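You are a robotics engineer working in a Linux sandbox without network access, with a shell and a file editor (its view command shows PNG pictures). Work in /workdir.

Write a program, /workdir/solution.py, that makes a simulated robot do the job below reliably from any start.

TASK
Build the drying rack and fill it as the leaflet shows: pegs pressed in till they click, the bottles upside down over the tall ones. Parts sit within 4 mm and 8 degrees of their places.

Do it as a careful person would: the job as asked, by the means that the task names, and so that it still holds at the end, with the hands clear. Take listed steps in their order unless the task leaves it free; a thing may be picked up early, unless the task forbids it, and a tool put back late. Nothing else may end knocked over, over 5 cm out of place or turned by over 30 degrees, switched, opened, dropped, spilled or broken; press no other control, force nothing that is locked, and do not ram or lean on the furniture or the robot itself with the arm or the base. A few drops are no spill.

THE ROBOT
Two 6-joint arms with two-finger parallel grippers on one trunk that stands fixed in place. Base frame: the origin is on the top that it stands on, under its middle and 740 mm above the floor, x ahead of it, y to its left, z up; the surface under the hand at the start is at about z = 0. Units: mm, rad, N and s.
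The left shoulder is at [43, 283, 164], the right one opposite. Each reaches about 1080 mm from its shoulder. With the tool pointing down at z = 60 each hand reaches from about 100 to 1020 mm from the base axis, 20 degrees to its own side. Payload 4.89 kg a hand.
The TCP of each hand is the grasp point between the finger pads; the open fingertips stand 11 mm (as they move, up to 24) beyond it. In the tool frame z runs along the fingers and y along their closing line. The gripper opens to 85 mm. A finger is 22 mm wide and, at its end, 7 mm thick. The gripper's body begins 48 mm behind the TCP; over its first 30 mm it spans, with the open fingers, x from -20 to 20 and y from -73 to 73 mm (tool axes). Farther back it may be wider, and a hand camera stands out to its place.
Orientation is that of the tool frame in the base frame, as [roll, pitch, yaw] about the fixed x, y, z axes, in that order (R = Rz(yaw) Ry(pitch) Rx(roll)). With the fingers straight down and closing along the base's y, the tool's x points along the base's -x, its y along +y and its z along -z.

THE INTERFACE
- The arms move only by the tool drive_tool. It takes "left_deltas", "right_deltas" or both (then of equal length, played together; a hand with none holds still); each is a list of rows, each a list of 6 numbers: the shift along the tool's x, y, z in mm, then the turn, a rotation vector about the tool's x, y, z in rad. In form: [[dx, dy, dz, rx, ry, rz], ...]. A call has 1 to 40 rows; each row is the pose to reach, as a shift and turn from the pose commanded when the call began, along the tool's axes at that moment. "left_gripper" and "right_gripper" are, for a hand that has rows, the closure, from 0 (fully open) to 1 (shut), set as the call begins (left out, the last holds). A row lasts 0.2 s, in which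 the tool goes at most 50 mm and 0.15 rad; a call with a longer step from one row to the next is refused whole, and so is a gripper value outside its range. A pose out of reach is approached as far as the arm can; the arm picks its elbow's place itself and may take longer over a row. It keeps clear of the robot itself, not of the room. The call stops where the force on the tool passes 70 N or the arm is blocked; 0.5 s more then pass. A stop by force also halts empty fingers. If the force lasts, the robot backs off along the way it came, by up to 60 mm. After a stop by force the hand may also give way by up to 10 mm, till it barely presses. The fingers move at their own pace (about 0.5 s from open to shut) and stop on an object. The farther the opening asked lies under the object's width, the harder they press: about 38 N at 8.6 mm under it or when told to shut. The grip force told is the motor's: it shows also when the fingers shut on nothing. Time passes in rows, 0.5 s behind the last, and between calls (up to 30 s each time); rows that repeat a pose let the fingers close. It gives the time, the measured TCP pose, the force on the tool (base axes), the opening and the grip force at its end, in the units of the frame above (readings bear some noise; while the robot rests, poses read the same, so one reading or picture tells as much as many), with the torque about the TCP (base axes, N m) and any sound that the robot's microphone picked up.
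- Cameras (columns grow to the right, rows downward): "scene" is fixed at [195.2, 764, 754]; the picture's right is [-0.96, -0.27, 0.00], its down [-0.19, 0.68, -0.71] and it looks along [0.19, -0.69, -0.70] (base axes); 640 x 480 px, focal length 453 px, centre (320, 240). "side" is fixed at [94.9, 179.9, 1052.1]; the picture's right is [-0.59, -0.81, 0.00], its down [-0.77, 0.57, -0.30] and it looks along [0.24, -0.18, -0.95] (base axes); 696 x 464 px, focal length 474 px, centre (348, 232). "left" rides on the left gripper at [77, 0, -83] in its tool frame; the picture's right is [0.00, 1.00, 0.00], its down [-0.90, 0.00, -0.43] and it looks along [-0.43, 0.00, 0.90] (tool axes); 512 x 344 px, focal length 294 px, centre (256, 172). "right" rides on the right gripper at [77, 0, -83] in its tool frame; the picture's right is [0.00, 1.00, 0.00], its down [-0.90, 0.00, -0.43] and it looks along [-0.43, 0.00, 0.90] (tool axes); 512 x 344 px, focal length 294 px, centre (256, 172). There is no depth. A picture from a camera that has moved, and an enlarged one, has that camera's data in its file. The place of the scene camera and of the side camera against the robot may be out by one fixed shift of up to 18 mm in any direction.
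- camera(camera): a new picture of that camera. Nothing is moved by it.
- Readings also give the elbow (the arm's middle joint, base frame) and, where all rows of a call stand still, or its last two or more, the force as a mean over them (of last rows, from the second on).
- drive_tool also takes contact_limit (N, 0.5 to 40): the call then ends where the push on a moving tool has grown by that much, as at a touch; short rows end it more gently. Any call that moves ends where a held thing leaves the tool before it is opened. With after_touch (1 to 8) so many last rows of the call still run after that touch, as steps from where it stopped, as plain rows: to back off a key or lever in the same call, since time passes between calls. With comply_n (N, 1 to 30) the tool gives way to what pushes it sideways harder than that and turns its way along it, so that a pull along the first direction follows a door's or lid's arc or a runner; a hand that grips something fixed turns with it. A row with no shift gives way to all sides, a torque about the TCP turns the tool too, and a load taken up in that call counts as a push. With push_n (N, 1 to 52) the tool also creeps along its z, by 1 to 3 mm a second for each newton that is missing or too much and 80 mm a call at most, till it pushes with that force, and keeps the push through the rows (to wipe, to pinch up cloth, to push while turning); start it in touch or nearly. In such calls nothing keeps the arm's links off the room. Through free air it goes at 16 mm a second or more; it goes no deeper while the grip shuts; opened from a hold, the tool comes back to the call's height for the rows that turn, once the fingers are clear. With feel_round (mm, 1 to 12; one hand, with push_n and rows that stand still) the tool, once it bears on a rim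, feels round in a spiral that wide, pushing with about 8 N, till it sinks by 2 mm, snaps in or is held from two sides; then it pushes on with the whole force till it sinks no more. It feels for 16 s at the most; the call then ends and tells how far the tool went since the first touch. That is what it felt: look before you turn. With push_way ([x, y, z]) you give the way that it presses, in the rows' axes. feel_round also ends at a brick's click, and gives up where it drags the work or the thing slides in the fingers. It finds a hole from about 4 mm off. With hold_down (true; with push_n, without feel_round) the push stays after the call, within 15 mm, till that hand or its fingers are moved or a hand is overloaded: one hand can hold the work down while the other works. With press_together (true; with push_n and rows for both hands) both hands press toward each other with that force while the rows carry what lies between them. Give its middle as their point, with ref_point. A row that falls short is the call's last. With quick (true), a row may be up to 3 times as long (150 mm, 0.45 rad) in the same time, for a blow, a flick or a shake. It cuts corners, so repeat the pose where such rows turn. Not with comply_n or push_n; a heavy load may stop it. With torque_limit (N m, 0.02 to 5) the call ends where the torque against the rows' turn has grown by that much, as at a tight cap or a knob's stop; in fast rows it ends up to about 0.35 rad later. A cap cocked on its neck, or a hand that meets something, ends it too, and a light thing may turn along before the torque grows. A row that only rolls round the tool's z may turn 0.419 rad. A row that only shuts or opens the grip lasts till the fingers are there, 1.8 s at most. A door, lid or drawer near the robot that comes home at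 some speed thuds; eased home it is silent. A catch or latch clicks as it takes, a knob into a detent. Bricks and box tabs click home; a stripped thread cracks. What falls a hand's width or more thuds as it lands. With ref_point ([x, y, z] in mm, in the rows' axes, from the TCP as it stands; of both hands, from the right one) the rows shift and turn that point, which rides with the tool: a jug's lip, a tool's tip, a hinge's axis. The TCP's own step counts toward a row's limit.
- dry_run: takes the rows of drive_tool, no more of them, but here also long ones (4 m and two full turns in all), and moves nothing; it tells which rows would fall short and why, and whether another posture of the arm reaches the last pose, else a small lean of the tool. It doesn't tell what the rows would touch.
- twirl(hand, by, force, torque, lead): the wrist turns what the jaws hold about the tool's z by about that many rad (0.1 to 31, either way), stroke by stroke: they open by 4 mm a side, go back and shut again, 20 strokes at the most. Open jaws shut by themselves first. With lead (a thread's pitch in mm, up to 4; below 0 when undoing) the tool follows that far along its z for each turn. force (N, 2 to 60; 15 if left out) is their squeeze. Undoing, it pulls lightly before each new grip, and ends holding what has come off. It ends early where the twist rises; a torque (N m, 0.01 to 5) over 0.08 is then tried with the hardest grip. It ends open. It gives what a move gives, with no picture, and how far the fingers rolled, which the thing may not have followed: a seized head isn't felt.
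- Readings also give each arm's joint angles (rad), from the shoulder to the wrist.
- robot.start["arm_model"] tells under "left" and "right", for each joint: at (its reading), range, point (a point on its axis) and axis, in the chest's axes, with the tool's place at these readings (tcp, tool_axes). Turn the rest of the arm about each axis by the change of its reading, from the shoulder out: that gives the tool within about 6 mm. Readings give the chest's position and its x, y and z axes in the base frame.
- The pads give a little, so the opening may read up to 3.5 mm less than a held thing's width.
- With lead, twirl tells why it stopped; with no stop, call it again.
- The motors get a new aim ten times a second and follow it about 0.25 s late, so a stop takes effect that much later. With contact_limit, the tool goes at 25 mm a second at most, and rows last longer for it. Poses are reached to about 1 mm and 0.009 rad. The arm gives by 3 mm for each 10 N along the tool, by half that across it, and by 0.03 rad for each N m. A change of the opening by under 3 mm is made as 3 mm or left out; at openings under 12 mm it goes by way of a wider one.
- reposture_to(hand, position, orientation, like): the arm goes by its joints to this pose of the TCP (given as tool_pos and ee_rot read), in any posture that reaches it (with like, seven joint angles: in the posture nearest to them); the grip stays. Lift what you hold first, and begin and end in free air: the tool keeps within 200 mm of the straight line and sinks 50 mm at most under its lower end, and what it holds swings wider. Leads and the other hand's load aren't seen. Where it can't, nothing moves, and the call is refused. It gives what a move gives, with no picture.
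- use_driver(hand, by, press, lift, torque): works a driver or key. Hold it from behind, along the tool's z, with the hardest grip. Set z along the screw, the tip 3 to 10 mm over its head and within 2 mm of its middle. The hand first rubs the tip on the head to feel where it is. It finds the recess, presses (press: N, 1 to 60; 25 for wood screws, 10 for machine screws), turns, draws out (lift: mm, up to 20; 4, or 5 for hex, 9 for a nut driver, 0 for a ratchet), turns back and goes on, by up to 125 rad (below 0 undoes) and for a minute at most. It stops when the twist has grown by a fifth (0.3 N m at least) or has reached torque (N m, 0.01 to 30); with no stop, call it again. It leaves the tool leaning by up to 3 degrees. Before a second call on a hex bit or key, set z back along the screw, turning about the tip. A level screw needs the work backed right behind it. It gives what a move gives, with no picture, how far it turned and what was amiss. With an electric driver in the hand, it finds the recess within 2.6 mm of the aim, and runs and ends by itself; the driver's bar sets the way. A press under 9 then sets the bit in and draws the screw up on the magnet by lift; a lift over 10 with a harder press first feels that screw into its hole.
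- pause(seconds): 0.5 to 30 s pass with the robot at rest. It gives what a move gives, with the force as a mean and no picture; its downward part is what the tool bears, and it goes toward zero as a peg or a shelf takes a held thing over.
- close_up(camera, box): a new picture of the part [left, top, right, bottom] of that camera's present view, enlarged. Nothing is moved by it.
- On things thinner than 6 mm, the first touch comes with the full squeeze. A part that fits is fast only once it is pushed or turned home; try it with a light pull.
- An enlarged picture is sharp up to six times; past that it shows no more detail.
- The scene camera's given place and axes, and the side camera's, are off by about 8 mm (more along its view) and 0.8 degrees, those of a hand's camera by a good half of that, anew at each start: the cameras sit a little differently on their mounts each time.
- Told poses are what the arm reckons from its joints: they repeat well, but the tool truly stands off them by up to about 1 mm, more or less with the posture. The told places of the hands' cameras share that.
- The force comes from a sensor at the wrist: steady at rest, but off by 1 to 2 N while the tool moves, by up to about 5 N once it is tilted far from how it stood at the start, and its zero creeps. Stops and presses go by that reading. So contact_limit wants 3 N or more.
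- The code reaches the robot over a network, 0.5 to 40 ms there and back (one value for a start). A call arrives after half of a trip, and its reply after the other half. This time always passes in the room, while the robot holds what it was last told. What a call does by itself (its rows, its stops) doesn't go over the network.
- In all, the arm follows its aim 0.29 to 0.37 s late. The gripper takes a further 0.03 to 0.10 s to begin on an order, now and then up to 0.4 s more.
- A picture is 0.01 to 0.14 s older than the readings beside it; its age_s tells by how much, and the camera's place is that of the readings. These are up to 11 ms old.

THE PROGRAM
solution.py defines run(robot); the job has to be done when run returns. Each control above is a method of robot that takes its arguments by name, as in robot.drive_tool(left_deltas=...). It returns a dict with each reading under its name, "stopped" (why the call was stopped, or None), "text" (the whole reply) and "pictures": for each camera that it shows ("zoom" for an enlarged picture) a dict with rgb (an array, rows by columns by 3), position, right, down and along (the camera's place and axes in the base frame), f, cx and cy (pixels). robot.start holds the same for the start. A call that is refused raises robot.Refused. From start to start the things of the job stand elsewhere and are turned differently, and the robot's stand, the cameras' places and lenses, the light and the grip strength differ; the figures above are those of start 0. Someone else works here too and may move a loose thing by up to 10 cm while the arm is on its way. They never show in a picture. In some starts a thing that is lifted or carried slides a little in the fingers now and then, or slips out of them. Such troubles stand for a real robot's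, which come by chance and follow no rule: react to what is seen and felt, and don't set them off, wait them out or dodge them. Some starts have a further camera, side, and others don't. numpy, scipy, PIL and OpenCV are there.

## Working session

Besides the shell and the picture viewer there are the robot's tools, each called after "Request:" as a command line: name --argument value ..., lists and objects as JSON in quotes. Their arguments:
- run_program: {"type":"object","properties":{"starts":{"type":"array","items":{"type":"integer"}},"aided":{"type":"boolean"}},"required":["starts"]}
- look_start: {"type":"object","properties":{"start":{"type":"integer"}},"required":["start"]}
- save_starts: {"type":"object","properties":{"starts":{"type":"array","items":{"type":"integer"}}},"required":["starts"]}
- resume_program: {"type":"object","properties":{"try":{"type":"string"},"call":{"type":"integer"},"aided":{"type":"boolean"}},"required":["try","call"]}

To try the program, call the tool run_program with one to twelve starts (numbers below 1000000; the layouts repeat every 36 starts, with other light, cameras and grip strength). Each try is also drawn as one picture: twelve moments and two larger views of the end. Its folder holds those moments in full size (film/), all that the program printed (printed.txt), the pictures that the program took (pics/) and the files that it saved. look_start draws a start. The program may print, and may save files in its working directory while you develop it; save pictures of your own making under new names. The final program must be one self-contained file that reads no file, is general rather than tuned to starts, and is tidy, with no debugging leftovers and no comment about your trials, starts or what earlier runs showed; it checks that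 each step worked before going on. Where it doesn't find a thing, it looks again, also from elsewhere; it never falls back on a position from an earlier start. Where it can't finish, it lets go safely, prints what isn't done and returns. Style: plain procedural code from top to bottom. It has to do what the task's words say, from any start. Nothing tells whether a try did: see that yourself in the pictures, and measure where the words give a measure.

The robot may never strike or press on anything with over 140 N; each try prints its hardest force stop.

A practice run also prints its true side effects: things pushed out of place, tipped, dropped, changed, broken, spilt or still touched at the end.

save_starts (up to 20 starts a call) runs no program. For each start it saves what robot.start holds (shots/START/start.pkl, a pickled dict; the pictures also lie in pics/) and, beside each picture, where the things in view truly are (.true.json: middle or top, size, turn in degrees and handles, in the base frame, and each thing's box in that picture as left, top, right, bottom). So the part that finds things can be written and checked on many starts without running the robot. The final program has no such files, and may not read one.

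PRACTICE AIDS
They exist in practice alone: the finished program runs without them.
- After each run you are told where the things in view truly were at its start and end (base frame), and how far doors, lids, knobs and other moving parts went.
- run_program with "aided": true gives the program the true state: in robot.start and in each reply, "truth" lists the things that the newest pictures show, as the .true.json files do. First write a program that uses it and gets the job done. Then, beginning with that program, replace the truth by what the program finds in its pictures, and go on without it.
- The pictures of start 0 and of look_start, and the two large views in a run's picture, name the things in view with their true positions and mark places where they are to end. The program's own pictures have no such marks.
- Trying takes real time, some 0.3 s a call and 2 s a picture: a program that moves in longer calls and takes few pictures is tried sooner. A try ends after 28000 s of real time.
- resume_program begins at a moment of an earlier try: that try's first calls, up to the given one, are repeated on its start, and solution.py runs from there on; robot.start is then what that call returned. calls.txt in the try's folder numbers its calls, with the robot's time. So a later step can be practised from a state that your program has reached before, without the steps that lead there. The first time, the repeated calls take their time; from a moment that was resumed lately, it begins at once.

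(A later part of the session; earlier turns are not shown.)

```bash
cd /workdir && cat dev/p3_vision.py dev/p4_finding.py
```

```text
# ---------------------------------------------------------------- pictures

def close_up(hand, corner, size):
    """An enlarged part of a hand camera's picture."""
    area = [float(v) for v in np.r_[corner, np.add(corner, size)]]
    return job["robot"].close_up(camera=hand, box=area)["pictures"]["zoom"]


def make_view(hand, shot, rgb):
    """A picture with its camera, and with the pixels marked that show the robot itself."""
    view = {"hand": hand, "rgb": rgb, "mount": frame(shot["position"], shot["along"], shot["right"]),
            "f": shot["f"], "centre": np.array([shot["cx"], shot["cy"]]) - 0.5, "maps": {},
            "smooth": cv2.GaussianBlur(rgb.astype(np.float32), (0, 0), 0.8)}
    eye, shapes = camera(view)[:3, 3], []
    for arm in HANDS:
        middles, radii, limb, limbs = arm_balls(arm, posture(arm), gap(arm))
        base = np.linspace(*limbs[0, 0], 5)
        for middle, radius in zip(np.r_[middles[0, limb < 9], base], np.r_[radii[limb < 9], [LIMB_RADII[0] + 12] * 5]):
            distance = np.linalg.norm(middle - eye)
            if distance > radius + 6:
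                spread = (radius + 1) / np.sqrt(distance ** 2 - (radius + 1) ** 2)
                shapes.append(apply(frame(eye, middle - eye), 100 * (spread * ROUND + Z)))
        shapes += [corners(box(tool(arm), np.add(spans, (-1.2, 1.2)))) for spans in finger_boxes(gap(arm))]
    view["robot"] = paint(view, shapes + [corners(solid) for solid in MAST[:2]]) > 0
    return view


def wide_view(hand):
    """All that a hand camera sees, at twice its resolution."""
    half = PICTURE / 2
    tiles = [[close_up(hand, half * (column, row), half) for column in (0, 1)] for row in (0, 1)]
    return make_view(hand, tiles[0][0], np.vstack([np.hstack([tile["rgb"] for tile in row]) for row in tiles]))


def near_view(hand, points, border=12.0):
    """A close picture of the place of some points."""
    lens = {"hand": hand, "mount": tool(hand) @ CAMERA, "f": job["focal"][hand], "centre": PICTURE / 2}
    pixels, scale = project(lens, points)
    low = np.clip(pixels.min(0) - border / scale.min(), 0, PICTURE)
    high = np.clip(pixels.max(0) + border / scale.min(), 0, PICTURE)
    size = PICTURE * np.clip(((high - low) / PICTURE).max(), 0.25, 1)
    shot = close_up(hand, np.clip((low + high - size) / 2, 0, PICTURE - size), size)
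    return make_view(hand, shot, shot["rgb"])


def camera(view):
    return view["mount"] @ job["correction"][view["hand"]]


def project(view, points):
    """Where points appear in a view, and how many mm a pixel spans there."""
    local = apply(np.linalg.inv(camera(view)), points)
    scale = np.maximum(local[..., 2], 3.0) / view["f"]
    return view["centre"] + local[..., :2] / scale[..., None], scale


def on_level(view, pixels, height):
    """The points at this height that appear at these pixels."""
    pose = camera(view)
    rays = ((np.asarray(pixels) - view["centre"]) / view["f"]) @ pose[:3, :2].T + pose[:3, 2]
    return pose[:3, 3] + rays * (height - pose[2, 3]) / np.minimum(rays[..., 2:], -0.02)


def corners(solid):
    """Points round a solid."""
    outer = np.r_[ROUND - Z, ROUND + Z] if solid[15] else np.array(list(itertools.product((-1, 1), repeat=3)))
    return solid[:3] + (outer * solid[12:15]) @ solid[3:12].reshape(3, 3)


def paint(view, shapes):
    """A mask of the pixels covered by convex shapes, each given by points."""
    mask, pose = np.zeros(view["rgb"].shape[:2], np.uint8), camera(view)
    for points in shapes:
        if ((points - pose[:3, 3]) @ pose[:3, 2]).mean() > 10:
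            pixels = np.clip(project(view, points)[0], -2e4, 2e4)
            cv2.fillConvexPoly(mask, cv2.convexHull(np.int32(pixels * 8)), 1, cv2.LINE_8, 3)
    return mask


def sample(image, pixels):
    pixels = np.float32(pixels)
    return cv2.remap(image, pixels[..., 0], pixels[..., 1], cv2.INTER_LINEAR, borderMode=cv2.BORDER_REPLICATE)


def colour_map(view, colour):
    """From 0 to 1, how surely each pixel has a colour."""
    if colour not in view["maps"]:
        red, green, blue = cv2.split(view["smooth"] * np.float32(job["balance"][view["hand"]]))
        total = red + green + blue + 12
        light = red / np.median(red[::4, ::4][~view["robot"][::4, ::4]] if not view["robot"].all() else red)
        redness, yellowness = (red - green) / total, (red + green - 2 * blue) / total
        bounds = [a * redness + b * yellowness + c * light + d for a, b, c, d in COLOURS[colour]]
        view["maps"][colour] = np.clip(np.min(bounds, 0) + 0.5, 0, 1)
    return view["maps"][colour]


# ---------------------------------------------------------------- outlines

def round_outline(outline, eye, spacing):
    """Points on the visible outline of a turned part, and the outward normals of its surface there."""
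    profile = np.array(outline, float)
    bore = profile[:, 1].min() if np.array_equal(profile[0], profile[-1]) else 0.0
    outer = profile[:2] if bore else profile
    if not bore:
        profile = np.r_[[(profile[0, 0], 0)], profile, [(profile[-1, 0], 0)]]
    slopes = np.diff(profile, axis=0)
    normals = unit(slopes[:, ::-1] * (-1, 1))
    away, bearing = np.hypot(*eye[:2]), np.arctan2(eye[1], eye[0])
    found = []
    for i, (start, slope, normal) in enumerate(zip(profile, slopes, normals)):
        level = normal @ start - normal[0] * eye[2]
        if abs(level) < abs(normal[1]) * away and start[1] > bore:
            count = int(np.linalg.norm(slope) / spacing)
            for place in start + slope * ((np.arange(count) + 0.5) / max(count, 1))[:, None]:
                found += [np.r_[place, normal, side * np.arccos(level / normal[1] / away)] for side in (1, -1)]
        if start[1] > 0 and slopes[i - 1, 1] * slope[0] > slopes[i - 1, 0] * slope[1]:
            turns = np.linspace(-np.pi, np.pi, int(2 * np.pi * start[1] / spacing) + 6, endpoint=False)
            sight = np.column_stack([np.full(len(turns), eye[2]), away * np.cos(turns)]) - start
            before, after = sight @ normals[i - 1], sight @ normal
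            mixed = np.abs(after)[:, None] * normals[i - 1] + np.abs(before)[:, None] * normal
            found += [np.r_[start, unit(m), t] for m, t in zip(mixed[before * after < 0], turns[before * after < 0])]
    height, radius, up, out, around = np.array(found).reshape(-1, 5).T
    outward = np.column_stack([np.cos(around + bearing), np.sin(around + bearing), 0 * around])
    points, normals = outward * radius[:, None] + np.outer(height, Z), outward * out[:, None] + np.outer(up, Z)
    reach = np.linspace(-1, 1, 61)[:, None] * np.hypot(outer[-1, 0], 2 * outer[:, 1].max())
    rays = (points + 0.6 * normals)[:, None] + reach * unit(eye - points)[:, None]
    across = np.hypot(rays[..., 0], rays[..., 1])
    clear = ~((across >= bore) & (across < np.interp(rays[..., 2], *outer.T, left=0, right=0))).any(1)
    return points[clear], normals[clear]


def flat_outline(half, low, high, eye, spacing):
    """Points on the outline of a flat block, short of its corners, and the outward normals there."""
    points, normals = [], []
    for (across, along), side in itertools.product(((0, 1), (1, 0)), (1, -1)):
        outward, lengthwise = side * np.eye(3)[across], np.eye(3)[along]
        middle = outward * half[across] + Z * (low if eye @ outward > half[across] else high)
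        normal = unit(np.cross(lengthwise, eye - middle))
        for place in np.arange(12 - half[along], half[along] - 12, spacing):
            points.append(middle + place * lengthwise)
            normals.append(normal * np.sign(normal @ outward))
    return np.array(points), np.array(normals)


def outlines(thing, eye):
    """The outlines of a thing as seen from a point of its own frame: points, normals and colour of each."""
    kind = thing["kind"]
    if kind in BLOCKS:
        found = [flat_outline(*BLOCKS[kind], eye, 6.0) + (COLOUR[kind],)]
        for colour, sockets in (("yellow", YELLOW_SOCKETS), ("green", GREEN_SOCKETS)) if kind == "deck" else ():
            for place in np.column_stack([sockets, np.zeros(len(sockets))]):
                points, normals = round_outline(SOCKET, eye - place, 2.5)
                found.append((points + place, normals, colour))
        return found
    foot = Z * LENGTH[kind] / 2
    points, normals = round_outline(OUTLINES[kind], eye + foot, 1.2 + LENGTH[kind] / 60)
    plain = points[:, 2] < (BRISTLES if kind == "brush" else np.inf)
    found = [(points[plain] - foot, normals[plain], COLOUR[kind]), (points[~plain] - foot, normals[~plain], None)]
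    if kind in MOUTHS and eye[2] * MOUTHS[kind][0] > LENGTH[kind] / 2 + 0.4 * np.hypot(*eye[:2]):
        points = MOUTHS[kind][1] * ROUND + MOUTHS[kind][0] * foot
        normals = unit(np.cross(np.cross(Z, ROUND), eye - points))
        found.append((points, -normals * np.sign((normals * ROUND).sum(1))[:, None], None))
    return found


def find_edges(thing, view, solids, reach):
    """Look across the outlines of a thing for edges, up to reach mm to either side.

    Gives the outline points that are in sight, their normals, how far outside of each the edge lies, how clear
    the edge is, and how well the colours fit on its two sides; and the share of the points that is in sight.
    """
    pose, eye = thing["pose"], camera(view)[:3, 3]
    parts = outlines(thing, apply(np.linalg.inv(pose), [eye])[0])
    points = apply(pose, np.concatenate([part[0] for part in parts]))
    normals = np.concatenate([part[1] for part in parts]) @ pose[:3, :3].T
    pixels, scale = project(view, points)
    seen = ((pixels > 4) & (pixels < np.array(view["rgb"].shape[1::-1]) - 5)).all(1)
    seen[seen] = ~view["robot"][tuple(np.int32(pixels[seen]).T[::-1])]
    if seen.any():
        rays = points[seen, None] + unit(eye - points[seen])[:, None] * np.geomspace(2, 170, 36)[:, None]
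        seen[seen] = distances(rays, solids).min(1) > -1.0
    if seen.sum() < 6:
        return np.zeros((0, 3)), np.zeros((0, 3)), np.zeros(0), np.zeros(0), np.zeros(0), 0.0
    across = project(view, points + normals)[0] - pixels
    step = np.maximum(reach / 8, 0.6 * scale)
    offsets = np.arange(-12, 13)
    lines = pixels[:, None] + (step[:, None] * offsets)[..., None] * across[:, None]
    rgb = sample(view["smooth"], lines)
    change = np.linalg.norm(rgb[:, 2:] - rgb[:, :-2], axis=-1) / (rgb[:, 1:-1].mean(-1) + 25)
    fits, first = np.full((len(points), 19), 0.6), 0
    for part, _, colour in parts:
        if colour and len(part):
            member = sample(colour_map(view, colour), lines[first:first + len(part)])
            inside, outside = np.maximum(member[:, :-6], member[:, 1:-5]), np.minimum(member[:, 6:], member[:, 5:-1])
            fits[first:first + len(part)] = inside * (1 - 0.8 * outside)
        first += len(part)
    peak = (change[:, 2:-2] >= change[:, 1:-3]) & (change[:, 2:-2] >= change[:, 3:-1])
    clear = change[:, 2:-2] / (change[:, 2:-2] + 0.12) * peak
    near = np.exp(-0.5 * (step[:, None] * offsets[3:-3] / np.maximum(reach, 2 * scale)[:, None]) ** 2)
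    best, rows = np.argmax(clear * (fits + 0.2) * near, 1), np.arange(len(points))
    before, top, after = [change[rows, best + k] for k in (1, 2, 3)]
    outside = (best - 9 + np.clip((after - before) / (4 * top - 2 * before - 2 * after + 1e-6), -0.5, 0.5)) * step
    return points[seen], normals[seen], outside[seen], clear[rows, best][seen], fits[rows, best][seen], seen.mean()


def fit(thing, views, reaches=(5, 3, 2, 1.2, 1.2), doubt=(30, 30, 4, 0.15), calibrating=False):
    """A copy of the thing, moved till its outlines lie on the edges in the views, with marks for that match.

    doubt tells how far it may be from its given pose: along x, y and z, and in tilt. When calibrating, the
    camera of the views is corrected along with it. The marks are "match" and "in sight", from 0 to 1.
    """
    start, thing, hand = thing["pose"], dict(thing), views[0]["hand"]
    others = [other for other in job["things"]
              if other["kind"] != thing["kind"] or np.linalg.norm(place_of(other) - start[:3, 3]) > 9]
    solids = job["fixtures"] + [solid for other in others for solid in part_solids(other)]
    solids = [solid for solid in solids if solid[2] + solid[14] > 12 and thing["kind"] != "leaflet"]
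    mounting = np.array([8, 8, 8, 0.03, 0.03, 0.03]) * (calibrating or 1e-6)
    trust = 1 / np.r_[doubt[:3], doubt[3], doubt[3], 1.0, mounting]
    for reach in reaches:
        pose = thing["pose"]
        moved = np.r_[pose[:3, 3] - start[:3, 3], Rotation.from_matrix(pose[:3, :3] @ start[:3, :3].T).as_rotvec(),
                      np.hstack(steps(np.eye(4), job["correction"][hand])) * calibrating]
        rows, gaps, marks = [np.diag(trust)], [-trust * moved], []
        for view in views:
            points, normals, outside, clear, fits, share = find_edges(thing, view, solids, reach)
            lens, blur = camera(view), 0.45 + 0.5 * project(view, pose[None, :3, 3])[1][0]
            weight = clear * (fits + 0.2) / (1 + (outside / (0.3 * reach + 0.5 * blur)) ** 2)
            weight = np.sqrt(weight / (len(points) + 30)) * 5 / blur
            slopes = [normals, np.cross(points - pose[:3, 3], normals),
                      -normals @ lens[:3, :3], -np.cross(points - lens[:3, 3], normals) @ lens[:3, :3]]
            rows.append(np.hstack(slopes) * weight[:, None])
            gaps.append(outside * weight)
            hits = np.minimum(clear / 0.4, 1) * (0.3 + 0.7 * np.minimum(fits / 0.6, 1))
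            marks.append((hits @ np.exp(-0.5 * (outside / blur) ** 2) / (len(points) + 2), share))
        change = np.linalg.lstsq(np.vstack(rows), np.hstack(gaps), rcond=None)[0]
        thing["pose"] = turn(change[3:6], pose[:3, 3] + change[:3]) @ shifted(pose, -pose[:3, 3])
        if calibrating:
            job["correction"][hand] = job["correction"][hand] @ turn(change[9:], change[6:9])
    matches, shares = np.array(marks).T
    thing["match"], thing["in sight"] = matches @ shares / (shares.sum() + 1e-6), shares.max()
    return thing


# ---------------------------------------------------------------- finding things

def known(kind):
    return [thing for thing in job["things"] if thing["kind"] == kind]


def loose(kind=None):
    """The parts that are not yet in their places."""
    return [thing for thing in job["things"] if "views" in thing and kind in (None, thing["kind"])]


def place_of(thing):
    return thing["pose"][:3, 3]


def forget(thing):
    job["things"] = [other for other in job["things"] if other is not thing]


def is_clear(thing):
    return thing["match"] > 0.5 and thing["in sight"] > 0.45


def upended(thing):
    return dict(thing, pose=thing["pose"] @ turn(np.pi * X))


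def blobs(mask, least):
    """The pixels of each patch of a mask that is not too small, the largest first."""
    _, labels, stats, _ = cv2.connectedComponentsWithStats(np.uint8(mask))
    found = []
    for label in np.argsort(-stats[1:, 4])[:(stats[1:, 4] > least).sum()] + 1:
        left, top, width, height = stats[label, :4]
        found.append(np.argwhere(labels[top:top + height, left:left + width] == label)[:, ::-1] + (left, top))
    return found


def find_tray(view):
    """The tray, if all of it shows; or None."""
    for pixels in blobs((colour_map(view, "teal") > 0.5) & ~view["robot"], 3000)[:1]:
        middle, size, degrees = cv2.minAreaRect(np.float32(on_level(view, pixels, TRAY_RIM)[:, :2]))
        short = turn(np.radians(degrees + 90 * (size[0] > size[1])) * Z)[:3, 0]
        tray = {"kind": "tray", "pose": frame(np.r_[middle, 0], Z, short * np.sign(short[0]))}
        tray = fit(tray, [view], (8, 5, 3, 2), (30, 30, 4, 0.001))
        return tray if is_clear(tray) and np.allclose(sorted(size), np.multiply(TRAY_HALF, 2), atol=25) else None
    return None


def find_deck(view):
    """The deck, by the pattern of its sockets; or None."""
    sockets = np.column_stack([YELLOW_SOCKETS + GREEN_SOCKETS, np.full(7, SOCKET_HEIGHT)])
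    level = BOARD[2][1] + DECK_THICKNESS
    spots = [[on_level(view, pixels.mean(0), level + SOCKET_HEIGHT) for pixels in
              blobs((colour_map(view, colour) > 0.5) & ~view["robot"], 40)[:20]] for colour in ("yellow", "green")]
    poses = []
    for yellow, green, a, b in itertools.product(*spots, sockets[:4], sockets[4:]):
        if abs(np.linalg.norm(green - yellow) - np.linalg.norm(b - a)) < 7:
            poses.append(frame((green + yellow) / 2, Z, green - yellow) @ np.linalg.inv(frame((a + b) / 2, Z, b - a)))
    if not poses:
        return None
    pixels = project(view, apply(np.array(poses), (sockets[:, None] + 5.5 * ROUND[::3]).reshape(-1, 3)))[0]
    votes = (sample(colour_map(view, "yellow"), pixels[:, :32]).sum(1)
             + sample(colour_map(view, "green"), pixels[:, 32:]).sum(1))
    deck = fit({"kind": "deck", "pose": poses[np.argmax(votes)]}, [view], (8, 6, 4, 3, 2), (30, 30, 15, 0.15))
    return deck if is_clear(deck) and votes.max() > 22 else None


def find_leaflet(views, tray):
    """The leaflet, which leans somewhere behind the tray; or None."""
    tries = [{"kind": "leaflet", "pose": tray["pose"] @ frame(LEAFLET_MIDDLE + y * Y, LEAFLET_FACING)}
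             for y in range(-90, 91, 30)]
    best = max((fit(leaflet, views, (25, 15, 8, 4, 2), (20, 40, 2, 0.01)) for leaflet in tries), key=lambda t: t["match"])
    return best if best["match"] > 0.3 else None


def silhouette(view, thing, only_coloured=False):
    """A mask of the pixels that a part covers."""
    kind = thing["kind"]
    rims = [apply(thing["pose"], radius * ROUND + (height - LENGTH[kind] / 2) * Z) for height, radius in OUTLINES[kind]]
    if kind in RINGS:
        return paint(view, [np.r_[rims[0], rims[1]]]) & ~(paint(view, [rims[2]]) & paint(view, [rims[3]]))
    parts = [np.r_[a, b] for a, b in zip(rims, rims[1:])]
    if only_coloured and kind == "brush":
        return paint(view, parts[:1]) & ~paint(view, parts[2:])
    return paint(view, parts)


def ground(point):
    """The height of the board, the deck or the table under a point."""
    for thing, spans, height in [(deck, [(-h, h) for h in DECK_HALF], place_of(deck)[2]) for deck in known("deck")] + [
            (tray, BOARD[:2], BOARD[2][1]) for tray in known("tray")]:
        local = apply(np.linalg.inv(thing["pose"]), [point])[0]
        if all(low < value < high for value, (low, high) in zip(local, spans)):
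            return height
    return 0.0


def guesses(view, kind, evidence, pixels):
    """Ways for a part to stand or lie that would explain a patch of its colour, the likeliest first."""
    stances = [(Z, LENGTH[kind] / 2)] + [(axis, RADIUS[kind]) for axis in ROUND[:12] if kind != "seal"]
    middle, found = pixels.mean(0), []
    floor = ground(on_level(view, middle, 20)) + 8 * (kind == "seal")
    for axis, height in stances:
        place = on_level(view, middle, floor + height)
        shape = silhouette(view, {"kind": kind, "pose": frame(place, axis)}, only_coloured=True)
        left, top, width, tall = cv2.boundingRect(shape)
        scale = project(view, [place])[1][0]
        shrink = min(1.0, scale / (1.0 if kind in RINGS else RADIUS[kind] / 5))
        if min(width, tall) * shrink < 4:
            continue
        low, high = np.maximum(pixels.min(0) - (width, tall), 0), pixels.max(0) + (width, tall)
        patch = cv2.resize(evidence[low[1]:high[1], low[0]:high[0]], None, None, shrink, shrink, cv2.INTER_AREA)
        shape = cv2.resize(np.float32(shape[top:top + tall, left:left + width]), None, None, shrink, shrink, cv2.INTER_AREA)
        shape = np.pad(shape, 4)
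        band = cv2.dilate(shape, np.ones((7, 7))) - cv2.dilate(shape, np.ones((3, 3)))
        response = cv2.filter2D(patch, -1, shape / shape.sum() - 0.6 * band / band.sum(), anchor=(4, 4),
                                borderType=cv2.BORDER_CONSTANT)
        _, score, _, corner = cv2.minMaxLoc(response)
        moved = np.divide(corner, shrink) + low - (left, top)
        found.append((score + 0.1 * min(shape.sum() / shrink ** 2 / len(pixels), 1),
                      {"kind": kind, "pose": frame(on_level(view, middle + moved, floor + height), axis)}))
    return [thing for score, thing in sorted(found, key=lambda entry: -entry[0]) if score > 0.36]


def best_fit(candidates, views, **options):
    """The best of some poses of a part, each tried both ways round."""
    if candidates[0]["kind"] not in RINGS:
        candidates = candidates + [upended(thing) for thing in candidates]
    return max((fit(thing, views, **options) for thing in candidates), key=lambda t: t["match"] + 0.2 * t["in sight"])


def is_on_table(point):
    return 30 < point[0] < 800 and abs(point[1]) < 900 and np.hypot(*point[:2]) > 80


def detect(view, kind, explained):
    """Add the parts of a kind that show in a view outside the explained pixels, and mark their pixels too."""
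    member = colour_map(view, COLOUR[kind])
    for _ in range(2):
        count = len(job["things"])
        for pixels in blobs((member > 0.5) & ~explained, 25)[:25]:
            place = on_level(view, pixels.mean(0), 20)
            area = (~explained[tuple(pixels.T[::-1])]).sum() * project(view, [place])[1][0] ** 2
            if not (0.4 * RADIUS[kind] ** 2 + 70 < area < 60000 and is_on_table(place)):
                continue
            candidates = guesses(view, kind, np.where(explained, 0, member - 0.5), pixels)[:2]
            thing = best_fit(candidates, [view]) if candidates else None
            if thing is None or not is_clear(thing) or not is_on_table(place_of(thing)):
                continue
            taken = [solid for other in known(kind) for solid in part_solids(other)] if kind in RINGS else room_solids()
            if distances(thing["pose"][None, :3, 3], taken)[0] > -2:
                job["things"].append(dict(thing, views=[view]))
                explained |= cv2.dilate(silhouette(view, thing), np.ones((5, 5))) > 0
        if len(job["things"]) == count:
            break


def scan(view):
    """Bring what is known of the loose parts up to date with a view. Till a camera is calibrated, it only
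    serves to find the deck."""
    for thing in loose() if view["hand"] in job["calibrated"] else ():
        again = fit(thing, [view], (4, 2, 1.5), (4, 4, 3, 0.1))
        if is_clear(again):
            thing["views"] = thing["views"][-1:] + [view]
            thing.update(fit(thing, thing["views"], (3, 2, 1.2)))
        elif again["in sight"] > 0.7 and again["match"] < 0.35:
            forget(thing)
    deck = None if known("deck") else find_deck(view)
    if deck is not None:
        job["things"].append(dict(deck, views=[]))
    if view["hand"] not in job["calibrated"] or not known("deck"):
        return
    explained = view["robot"].copy()
    for thing in job["things"]:
        if thing["kind"] in OUTLINES:
            mask = silhouette(view, thing)
        else:
            solids = part_solids(thing)
            mask = paint(view, [corners(solid) for solid in (solids[2:] if thing["kind"] == "deck" else solids)])
        explained |= cv2.dilate(mask, np.ones((5, 5))) > 0
    for kind in ("bottle", "brush", "green peg", "holder", "yellow peg", "seal", "collar"):
        detect(view, kind, explained)


def balance_colours(view, tray):
    """Take the colour cast of a camera from the bare board beside the tray."""
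    spots = [(x, y, BOARD[2][1]) for x in np.r_[-118:-85:8, 90:180:8] for y in range(-120, 121, 8)]
    pixels = np.int32(project(view, apply(tray["pose"], spots))[0])
    pixels = pixels[((pixels >= 0) & (pixels < view["rgb"].shape[1::-1])).all(1)]
    wood = np.median(view["rgb"][tuple(pixels.T[::-1])][~view["robot"][tuple(pixels.T[::-1])]], 0)
    job["balance"][view["hand"]] = WOOD * wood[1] / wood
    view["maps"].clear()


def set_fixtures(tray):
    """The table, the furniture and all that is fixed on the board, from the place of the tray."""
    pose = shifted(tray["pose"], -place_of(tray)[2] * Z)
    job["fixtures"] = [box(np.eye(4), ((-900, 900), (-2000, 2000), (-100, 0)))]
    job["fixtures"] += [box(pose, spans) for spans in [BOARD] + RAILS + CHOCKS + FURNITURE]
    job["fixtures"] += [cylinder(*apply(pose, [(x, y, 0), (x, y, top)]), radius) for x, y, radius, top in STANDS]
```

```bash
cd /workdir && cat dev/p5_planning.py
```

```text
# ---------------------------------------------------------------- choosing how to look, grip and hand over

def viewpoint(hand, point, distance, tilt, dislike=None):
    """A posture from which a hand camera sees a point, and one for the other arm; or None.

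    The line of sight is about tilt degrees off the vertical. dislike gives a cost for poses of the camera.
    """
    tilts = np.unique(np.clip(tilt + np.array([-15, 0, 15, 30]), 0, 80))
    choices = [(lean, np.sin(np.radians(lean)) * way + np.cos(np.radians(lean)) * Z, heading)
               for lean in tilts for way in ROUND[::2 if lean else 24] for heading in ROUND[::2]]
    lenses = np.array([frame(point + distance * sight, -sight, heading) for _, sight, heading in choices]) @ turn(-0.1 * X)
    joints = inverse(hand, lenses @ np.linalg.inv(CAMERA))
    costs = effort(posture(hand), joints) + np.abs([choice[0] - tilt for choice in choices]) / 6
    costs = np.where(in_range(joints), costs + (dislike(lenses) if dislike else 0), np.inf)
    order = np.argsort(costs)[:np.isfinite(costs).sum()]
    shares, room = np.linspace(0.1, 1 - 30 / distance, 14), room_solids()
    rays = lenses[:, None, :3, 3] + shares[:, None] * (point - lenses[:, None, :3, 3])
    postures = [posture(OTHER[hand])] + (PARKED if job["load"][OTHER[hand]] is None else [])
    for parked in postures:
        other = other_arm(hand, parked)
        for some in np.array_split(order, len(order) // 40 + 1):
            limbs = forward(hand, joints[some])[1]
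            arms = [limb_distances(rays[some], limbs[:, i]) - LIMB_RADII[i] for i in range(5)]
            some = some[(np.min(arms + [distances(rays[some], other[0])], 0) > 30 * shares).all(1)
                        & (distances(rays[some], room + other[1]) > 0).all(1)] if len(some) else some
            if len(some):
                free = leeway(hand, joints[some], FULL_GAP, room, other, travelling=True)
                good = (free[:, :4].min(1) >= 0) & (free[:, 4] > -40)
                if good.any():
                    return joints[some[good][0]], parked
    return None


def look_from(hand, point, distance, tilt, dislike=None):
    """Turn a hand camera to a point; tells whether that could be done."""
    found = viewpoint(hand, np.array(point, float), distance, tilt, dislike)
    if found is not None:
        travel(hand, found[0], FULL_GAP, found[1])
    return found is not None


@functools.lru_cache(None)
def grips(kind):
    """Ways to hold a part: its poses in the tool frame, and for each how poor the hold is, the angle in degrees
    by which the tool is off the top of the part, and how much of the top is left free."""
    tip = fingertip(WIDTH[kind])
    if kind == "deck":
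        poses = np.array([frame((0, 0, tip + 9), -Z, side * Y) @ turn(0 * Z, -np.mean(TAB[0]) * X) for side in (1, -1)])
        return poses, np.zeros(2), np.zeros(2), np.zeros(2)
    length, (low, high) = LENGTH[kind], SHANK[kind]
    pitches = np.array([0, 180] + [side * pitch for pitch in (15, 30, 45, 55, 65, 78, 90, 102, 115, 125, 135, 150, 165)
                                   for side in (1, -1)])
    depths = np.r_[-4:6, 7, 10, 14, 18] if RADIUS[kind] < 8 else np.r_[0:5, 6, 9, 12, 15, 18, 22]
    choices = np.array(list(itertools.product(pitches, np.arange(0, length + 1, max(length // 16, 2)), depths)), float)
    pitch, height, depth = choices.T
    axes = np.outer(np.sin(np.radians(pitch)), X) - np.outer(np.cos(np.radians(pitch)), Z)
    places = np.outer(tip - depth, Z) + (length / 2 - height)[:, None] * axes
    _, first = np.unique(np.column_stack([pitch, places]).round(), axis=0, return_index=True)
    poses = turn(np.outer(np.pi - np.radians(pitch[first]), Y), places[first])
    heights = np.arange(low + 0.25, high, 0.5)
    line = apply(poses, np.outer(heights - length / 2, Z))
    covered = (np.abs(line[..., 0]) < 10.5) & (line[..., 2] < tip - 0.7) & (line[..., 2] > tip - 36)
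    bite, middle = covered.sum(1) / 2, (covered * heights).sum(1) / np.maximum(covered.sum(1), 1)
    inside = np.where(covered, np.minimum(tip - line[..., 2], 11 - np.abs(line[..., 0])), 0).max(1)
    local = np.linalg.inv(poses)
    balls = hand_balls(WIDTH[kind])
    palm = (distances(apply(local, balls[:, :3]), part_solids({"kind": kind, "pose": np.eye(4)})) - balls[:, 3]).min(1)
    free_top = length / 2 - apply(local, finger_points(WIDTH[kind])[:, :3])[..., 2].max(1)
    poor = (2.5 * np.maximum(1 - bite / min(high - low, 26), 0) + np.abs(middle - length / 2) / 60
            + 2 * np.maximum(1 - inside / min(0.7 * RADIUS[kind], 10, high - low), 0))
    good = (bite >= LEAST_BITE[kind]) & (inside > 2.2) & (palm > 1)
    return poses[good], poor[good], np.abs(pitch[first][good]), free_top[good]


def lead_in(pose, rise):
    """Poses of the tool from a part's place outward: straight up first, then back along the tool."""
    ups = np.array([up * Z for up in np.linspace(0, rise, int(rise / 16) + 2)])
    backs = rise * Z - np.outer(np.linspace(0, max(115 - rise, 20), 4)[1:], pose[:3, 2])
    return np.array([shifted(pose, offset) for offset in np.r_[ups, backs]])


def reaches(hand, poses, opening, room):
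    """The postures of an arm along these poses, and one for the other arm; or None if it cannot go there."""
    joints = inverse(hand, poses)
    if in_range(joints).all() and leeway(hand, joints, opening, room).min() >= 0:
        parked = aside(hand, joints, opening)
        if parked is not None:
            return joints, parked
    return None


def finger_room(poses, opening, solids):
    """How far the fingers at each pose are from the solids."""
    points = finger_points(opening)[:, :3]
    return np.concatenate([distances(apply(some, points), solids).min(1)
                           for some in np.array_split(poses, len(poses) // 300 + 1)])


def spins(kind, count=24):
    return turn(np.outer(np.arange(1 if kind == "deck" else count) * 2 * np.pi / count, Z))


def ways_to_put(hand, kind, grip, target):
    """How a hand can bring a part that it holds to its place, the best way first."""
    room, poses = room_solids(), target @ spins(kind) @ np.linalg.inv(grip)
    joints = inverse(hand, poses)
    for play_room in (8, 4.5):
        opening = WIDTH[kind] + play_room
        spare = finger_room(shifted(poses, 1.5 * Z), opening + 6, room)
        costs = np.where(in_range(joints), effort(posture(hand), joints) - 0.5 * np.minimum(spare, 3), np.inf)
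        for index in np.argsort(costs)[:np.isfinite(costs).sum()]:
            found = reaches(hand, shifted(lead_in(poses[index], LEAD_IN[kind]), 1.0 * Z), opening, room)
            if found is not None:
                yield {"pose": poses[index], "opening": opening, "joints": found[0], "parked": found[1]}


def ways_to_take(thing, play_room):
    """Grips on a lying or standing part that leave the fingers room, with the hand, the use and the cost of each."""
    kind, room = thing["kind"], room_solids(but=thing)
    holds, poor, pitch, free_top = grips(kind)
    level = frame(place_of(thing), thing["pose"][:3, 2], thing["pose"][:3, 0] if kind == "deck" else Z)
    poses = (level @ spins(kind))[:, None] @ np.linalg.inv(holds)
    lean = np.degrees(np.arccos(np.clip(-poses[..., 2, 2], -1, 1)))
    spin, hold = np.nonzero((lean < 57) & (np.abs(poses[..., 2, 1]) < (0.6 if kind not in RINGS else 0.3)))
    tips = [(x, y, fingertip(WIDTH[kind])) for x in (-11, 11) for y in np.array([-0.5, 0.5]) * WIDTH[kind]]
    low = distances(apply(poses[spin, hold], tips), room).min(1) < 1
    spin, hold = spin[~low], hold[~low]
    poses, lean, opening = poses[spin, hold], lean[spin, hold], WIDTH[kind] + play_room
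    wanted_top = min(0.4 * LENGTH.get(kind, np.inf), 40)
    uses = {"put": np.where(pitch <= 55, (pitch / 22) ** 2, np.inf),
            "hand over": np.where(free_top > 0.7 * wanted_top, 4 + 5 * np.maximum(1 - free_top / wanted_top, 0), np.inf),
            "lay aside": np.full(len(holds), 30.0)}
    groups = spin * 1000 + np.round(np.degrees(np.arctan2(holds[hold, 0, 2], holds[hold, 2, 2]))) % 360
    spare, options = np.full(len(poses), np.nan), []
    for use, extra in uses.items():
        costs = poor[hold] + extra[hold] + (lean / 30) ** 2 + 6 * poses[:, 2, 1] ** 2
        order = np.argsort(costs)[:np.isfinite(costs).sum()]
        for group in np.unique(groups[order]):
            members = order[groups[order] == group]
            for some in np.array_split(members, len(members) // 12 + 1):
                new = some[np.isnan(spare[some])]
                if len(new):
                    tight = finger_room(poses[new], opening, room) < 1
                    spare[new] = np.where(tight, -1, finger_room(shifted(poses[new], 3 * Z), opening + 5, room))
                if (spare[some] > -1).any():
                    total = np.where(spare[some] > -1, costs[some] - 0.3 * np.minimum(spare[some], 2), np.inf)
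                    options.append((total.min(), use, poses[some[np.argmin(total)]], holds[hold[some[np.argmin(total)]]]))
                    break
    ways = []
    for hand in HANDS if options else ():
        joints = inverse(hand, np.array([option[2] for option in options]))
        ways += [{"cost": cost + 0.25 * effort(PARKED[0], q), "use": use, "pose": pose, "grip": grip, "hand": hand,
                  "opening": opening} for (cost, use, pose, grip), q in zip(options, joints) if in_range(q)]
    return sorted(ways, key=lambda way: way["cost"])


def way_to_hand_over(giver, kind, grip, target):
    """Where and how the other hand can take a part over, so that it can then put it in; or None."""
    taker, opening = OTHER[giver], WIDTH[kind] + 10
    holds, poor, pitch, _ = [column[grips(kind)[2] <= 45] for column in grips(kind)]
    relative = ((grip @ spins(kind, 8))[:, None] @ np.linalg.inv(holds)).reshape(-1, 4, 4)
    holds, crossed = np.tile(holds, (8, 1, 1)), np.abs(relative[:, 1, 1])
    order = np.argsort(np.tile(poor + (pitch / 15) ** 2, 8) + 0.5 * crossed)
    giving, balls = gripper_solids(np.eye(4), WIDTH[kind] + 4) + gripper_solids(np.eye(4), opening), hand_balls(opening)
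    random, room, tried = job["random"], room_solids(), []
    backs = turn(0 * ROUND[:4], np.outer([0, -20, -45, -70], Z))
    for some in np.array_split(order, len(order) // 150 + 1):
        some = some[finger_room(relative[some], opening - 4, giving) > 2.5]
        for index in some[(distances(apply(relative[some], balls[:, :3]), giving) - balls[:, 3]).min(1) > 5] if len(some) else ():
            if len(tried) > 7:
                return None
            if any(np.allclose(relative[index, :3, :3], earlier, atol=0.01) for earlier in tried):
                continue
            tried.append(relative[index, :3, :3])
            put = next(ways_to_put(taker, kind, holds[index], target), None)
            if put is None:
                continue
            places = random.uniform((270, -200, 230), (470, 200, 420), (5000, 3))
            poses = turn(Rotation.random(5000, random).as_rotvec(), places) @ np.linalg.inv(grip)
            mine, yours = inverse(giver, poses), inverse(taker, poses @ relative[index])
            costs = effort(PARKED[0], mine) + effort(put["joints"][-1], yours)
            costs = np.where(in_range(mine) & in_range(yours), costs, np.inf)
            for pose in poses[np.argsort(costs)[:min(np.isfinite(costs).sum(), 40)]]:
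                mine, yours = inverse(giver, pose @ backs), inverse(taker, pose @ relative[index] @ backs)
                if not (in_range(mine - 0.08) & in_range(mine + 0.08) & in_range(yours - 0.08) & in_range(yours + 0.08)).all():
                    continue
                free = np.r_[leeway(giver, mine, opening, room, other_arm(giver, yours[0], opening)),
                             leeway(taker, yours, opening, room, other_arm(taker, mine[0], opening))]
                if free[:, 0].min() > 15 and free[:, 1:3].min() > 5 and free[:, 3].min() > 0:
                    return {"giver": mine[0], "taker": yours[-1], "grip": holds[index], "opening": opening,
                            "relative": relative[index]}
    return None


def way_to_lay_aside(hand, kind, grip):
    """How a hand can put a part down on a free piece of the board, as steadily as its grip allows; or None."""
    room, tray = room_solids(), known("tray")[0]["pose"]
    spots = apply(tray, [(x, y, BOARD[2][1]) for x in range(-70, 141, 15) for y in range(-350, 351, 25)])
    clearance = distances(spots + 12 * Z, [solid for solid in room if solid[2] + solid[14] > 7])
    half = np.hypot(*DECK_HALF) if kind == "deck" else LENGTH[kind] / 2 + RADIUS[kind]
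    spots = spots[np.argsort(np.abs(spots[:, 1]) / 10 - np.minimum(clearance, half + 50))[:12]]
    slopes = {"deck": (90,), "collar": (90, -90), "seal": (90, -90), "holder": (90, -90, 0), "bottle": (90, -90, 0)}
    for slope in np.radians(slopes.get(kind, (0,)) + ((20, -20, 40, -40, 60, -60) if kind != "deck" else ())):
        axes = np.cos(slope) * ROUND[::2] + np.sin(slope) * Z
        parts = np.array([frame(0 * Z, axis, Z if abs(slope) < 1.5 else way) for axis, way in zip(axes, ROUND[::2])])
        poses = (parts[:, None] @ spins(kind, 24 if abs(slope) < 1.5 else 1) @ np.linalg.inv(grip)).reshape(-1, 4, 4)
        poses = poses[np.argsort(poses[:, 2, 2])[:min((poses[:, 2, 2] < -0.55).sum(), 24)]]
        height = DECK_THICKNESS if kind == "deck" else LENGTH[kind] / 2 * abs(np.sin(slope)) + RADIUS[kind] * np.cos(slope)
        for spot, pose in itertools.product(spots, poses):
            lowest = apply(pose, finger_points(WIDTH[kind] + 8)[:, :3])[:, 2].min()
            pose = shifted(pose, spot + max(height, -lowest) * Z)
            found = reaches(hand, shifted(lead_in(pose, 40), 2 * Z), WIDTH[kind] + 8, room)
            if found is not None:
                return {"pose": pose, "opening": WIDTH[kind] + 8, "joints": found[0], "parked": found[1]}
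    return None


def plan(thing, target, failed=()):
    """The best way to take a part such that it can be brought to its place; or None."""
    kind, room, fallback = thing["kind"], room_solids(but=thing), None
    for play_room in (8, 4.5):
        tries = 0
        for way in ways_to_take(thing, play_room):
            if any(hand == way["hand"] and np.allclose(pose[:3, :3], way["pose"][:3, :3], atol=0.1) for hand, pose in failed):
                continue
            if way["use"] == "hand over" and tries > 12 or way["use"] == "lay aside" and fallback:
                continue
            found = reaches(way["hand"], lead_in(way["pose"], LEAD_IN[kind]), way["opening"], room)
            if found is None:
                continue
            way["joints"], way["parked"] = found
            if way["use"] == "lay aside":
                fallback = way
                continue
            tries += way["use"] == "hand over"
            kept = job["things"]
            forget(thing)
            if way["use"] == "put":
                onward = next(ways_to_put(way["hand"], kind, way["grip"], target), None)
            else:
                onward = way["meeting"] = way_to_hand_over(way["hand"], kind, way["grip"], target)
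            job["things"] = kept
            if onward is not None:
                return way
    return fallback
```

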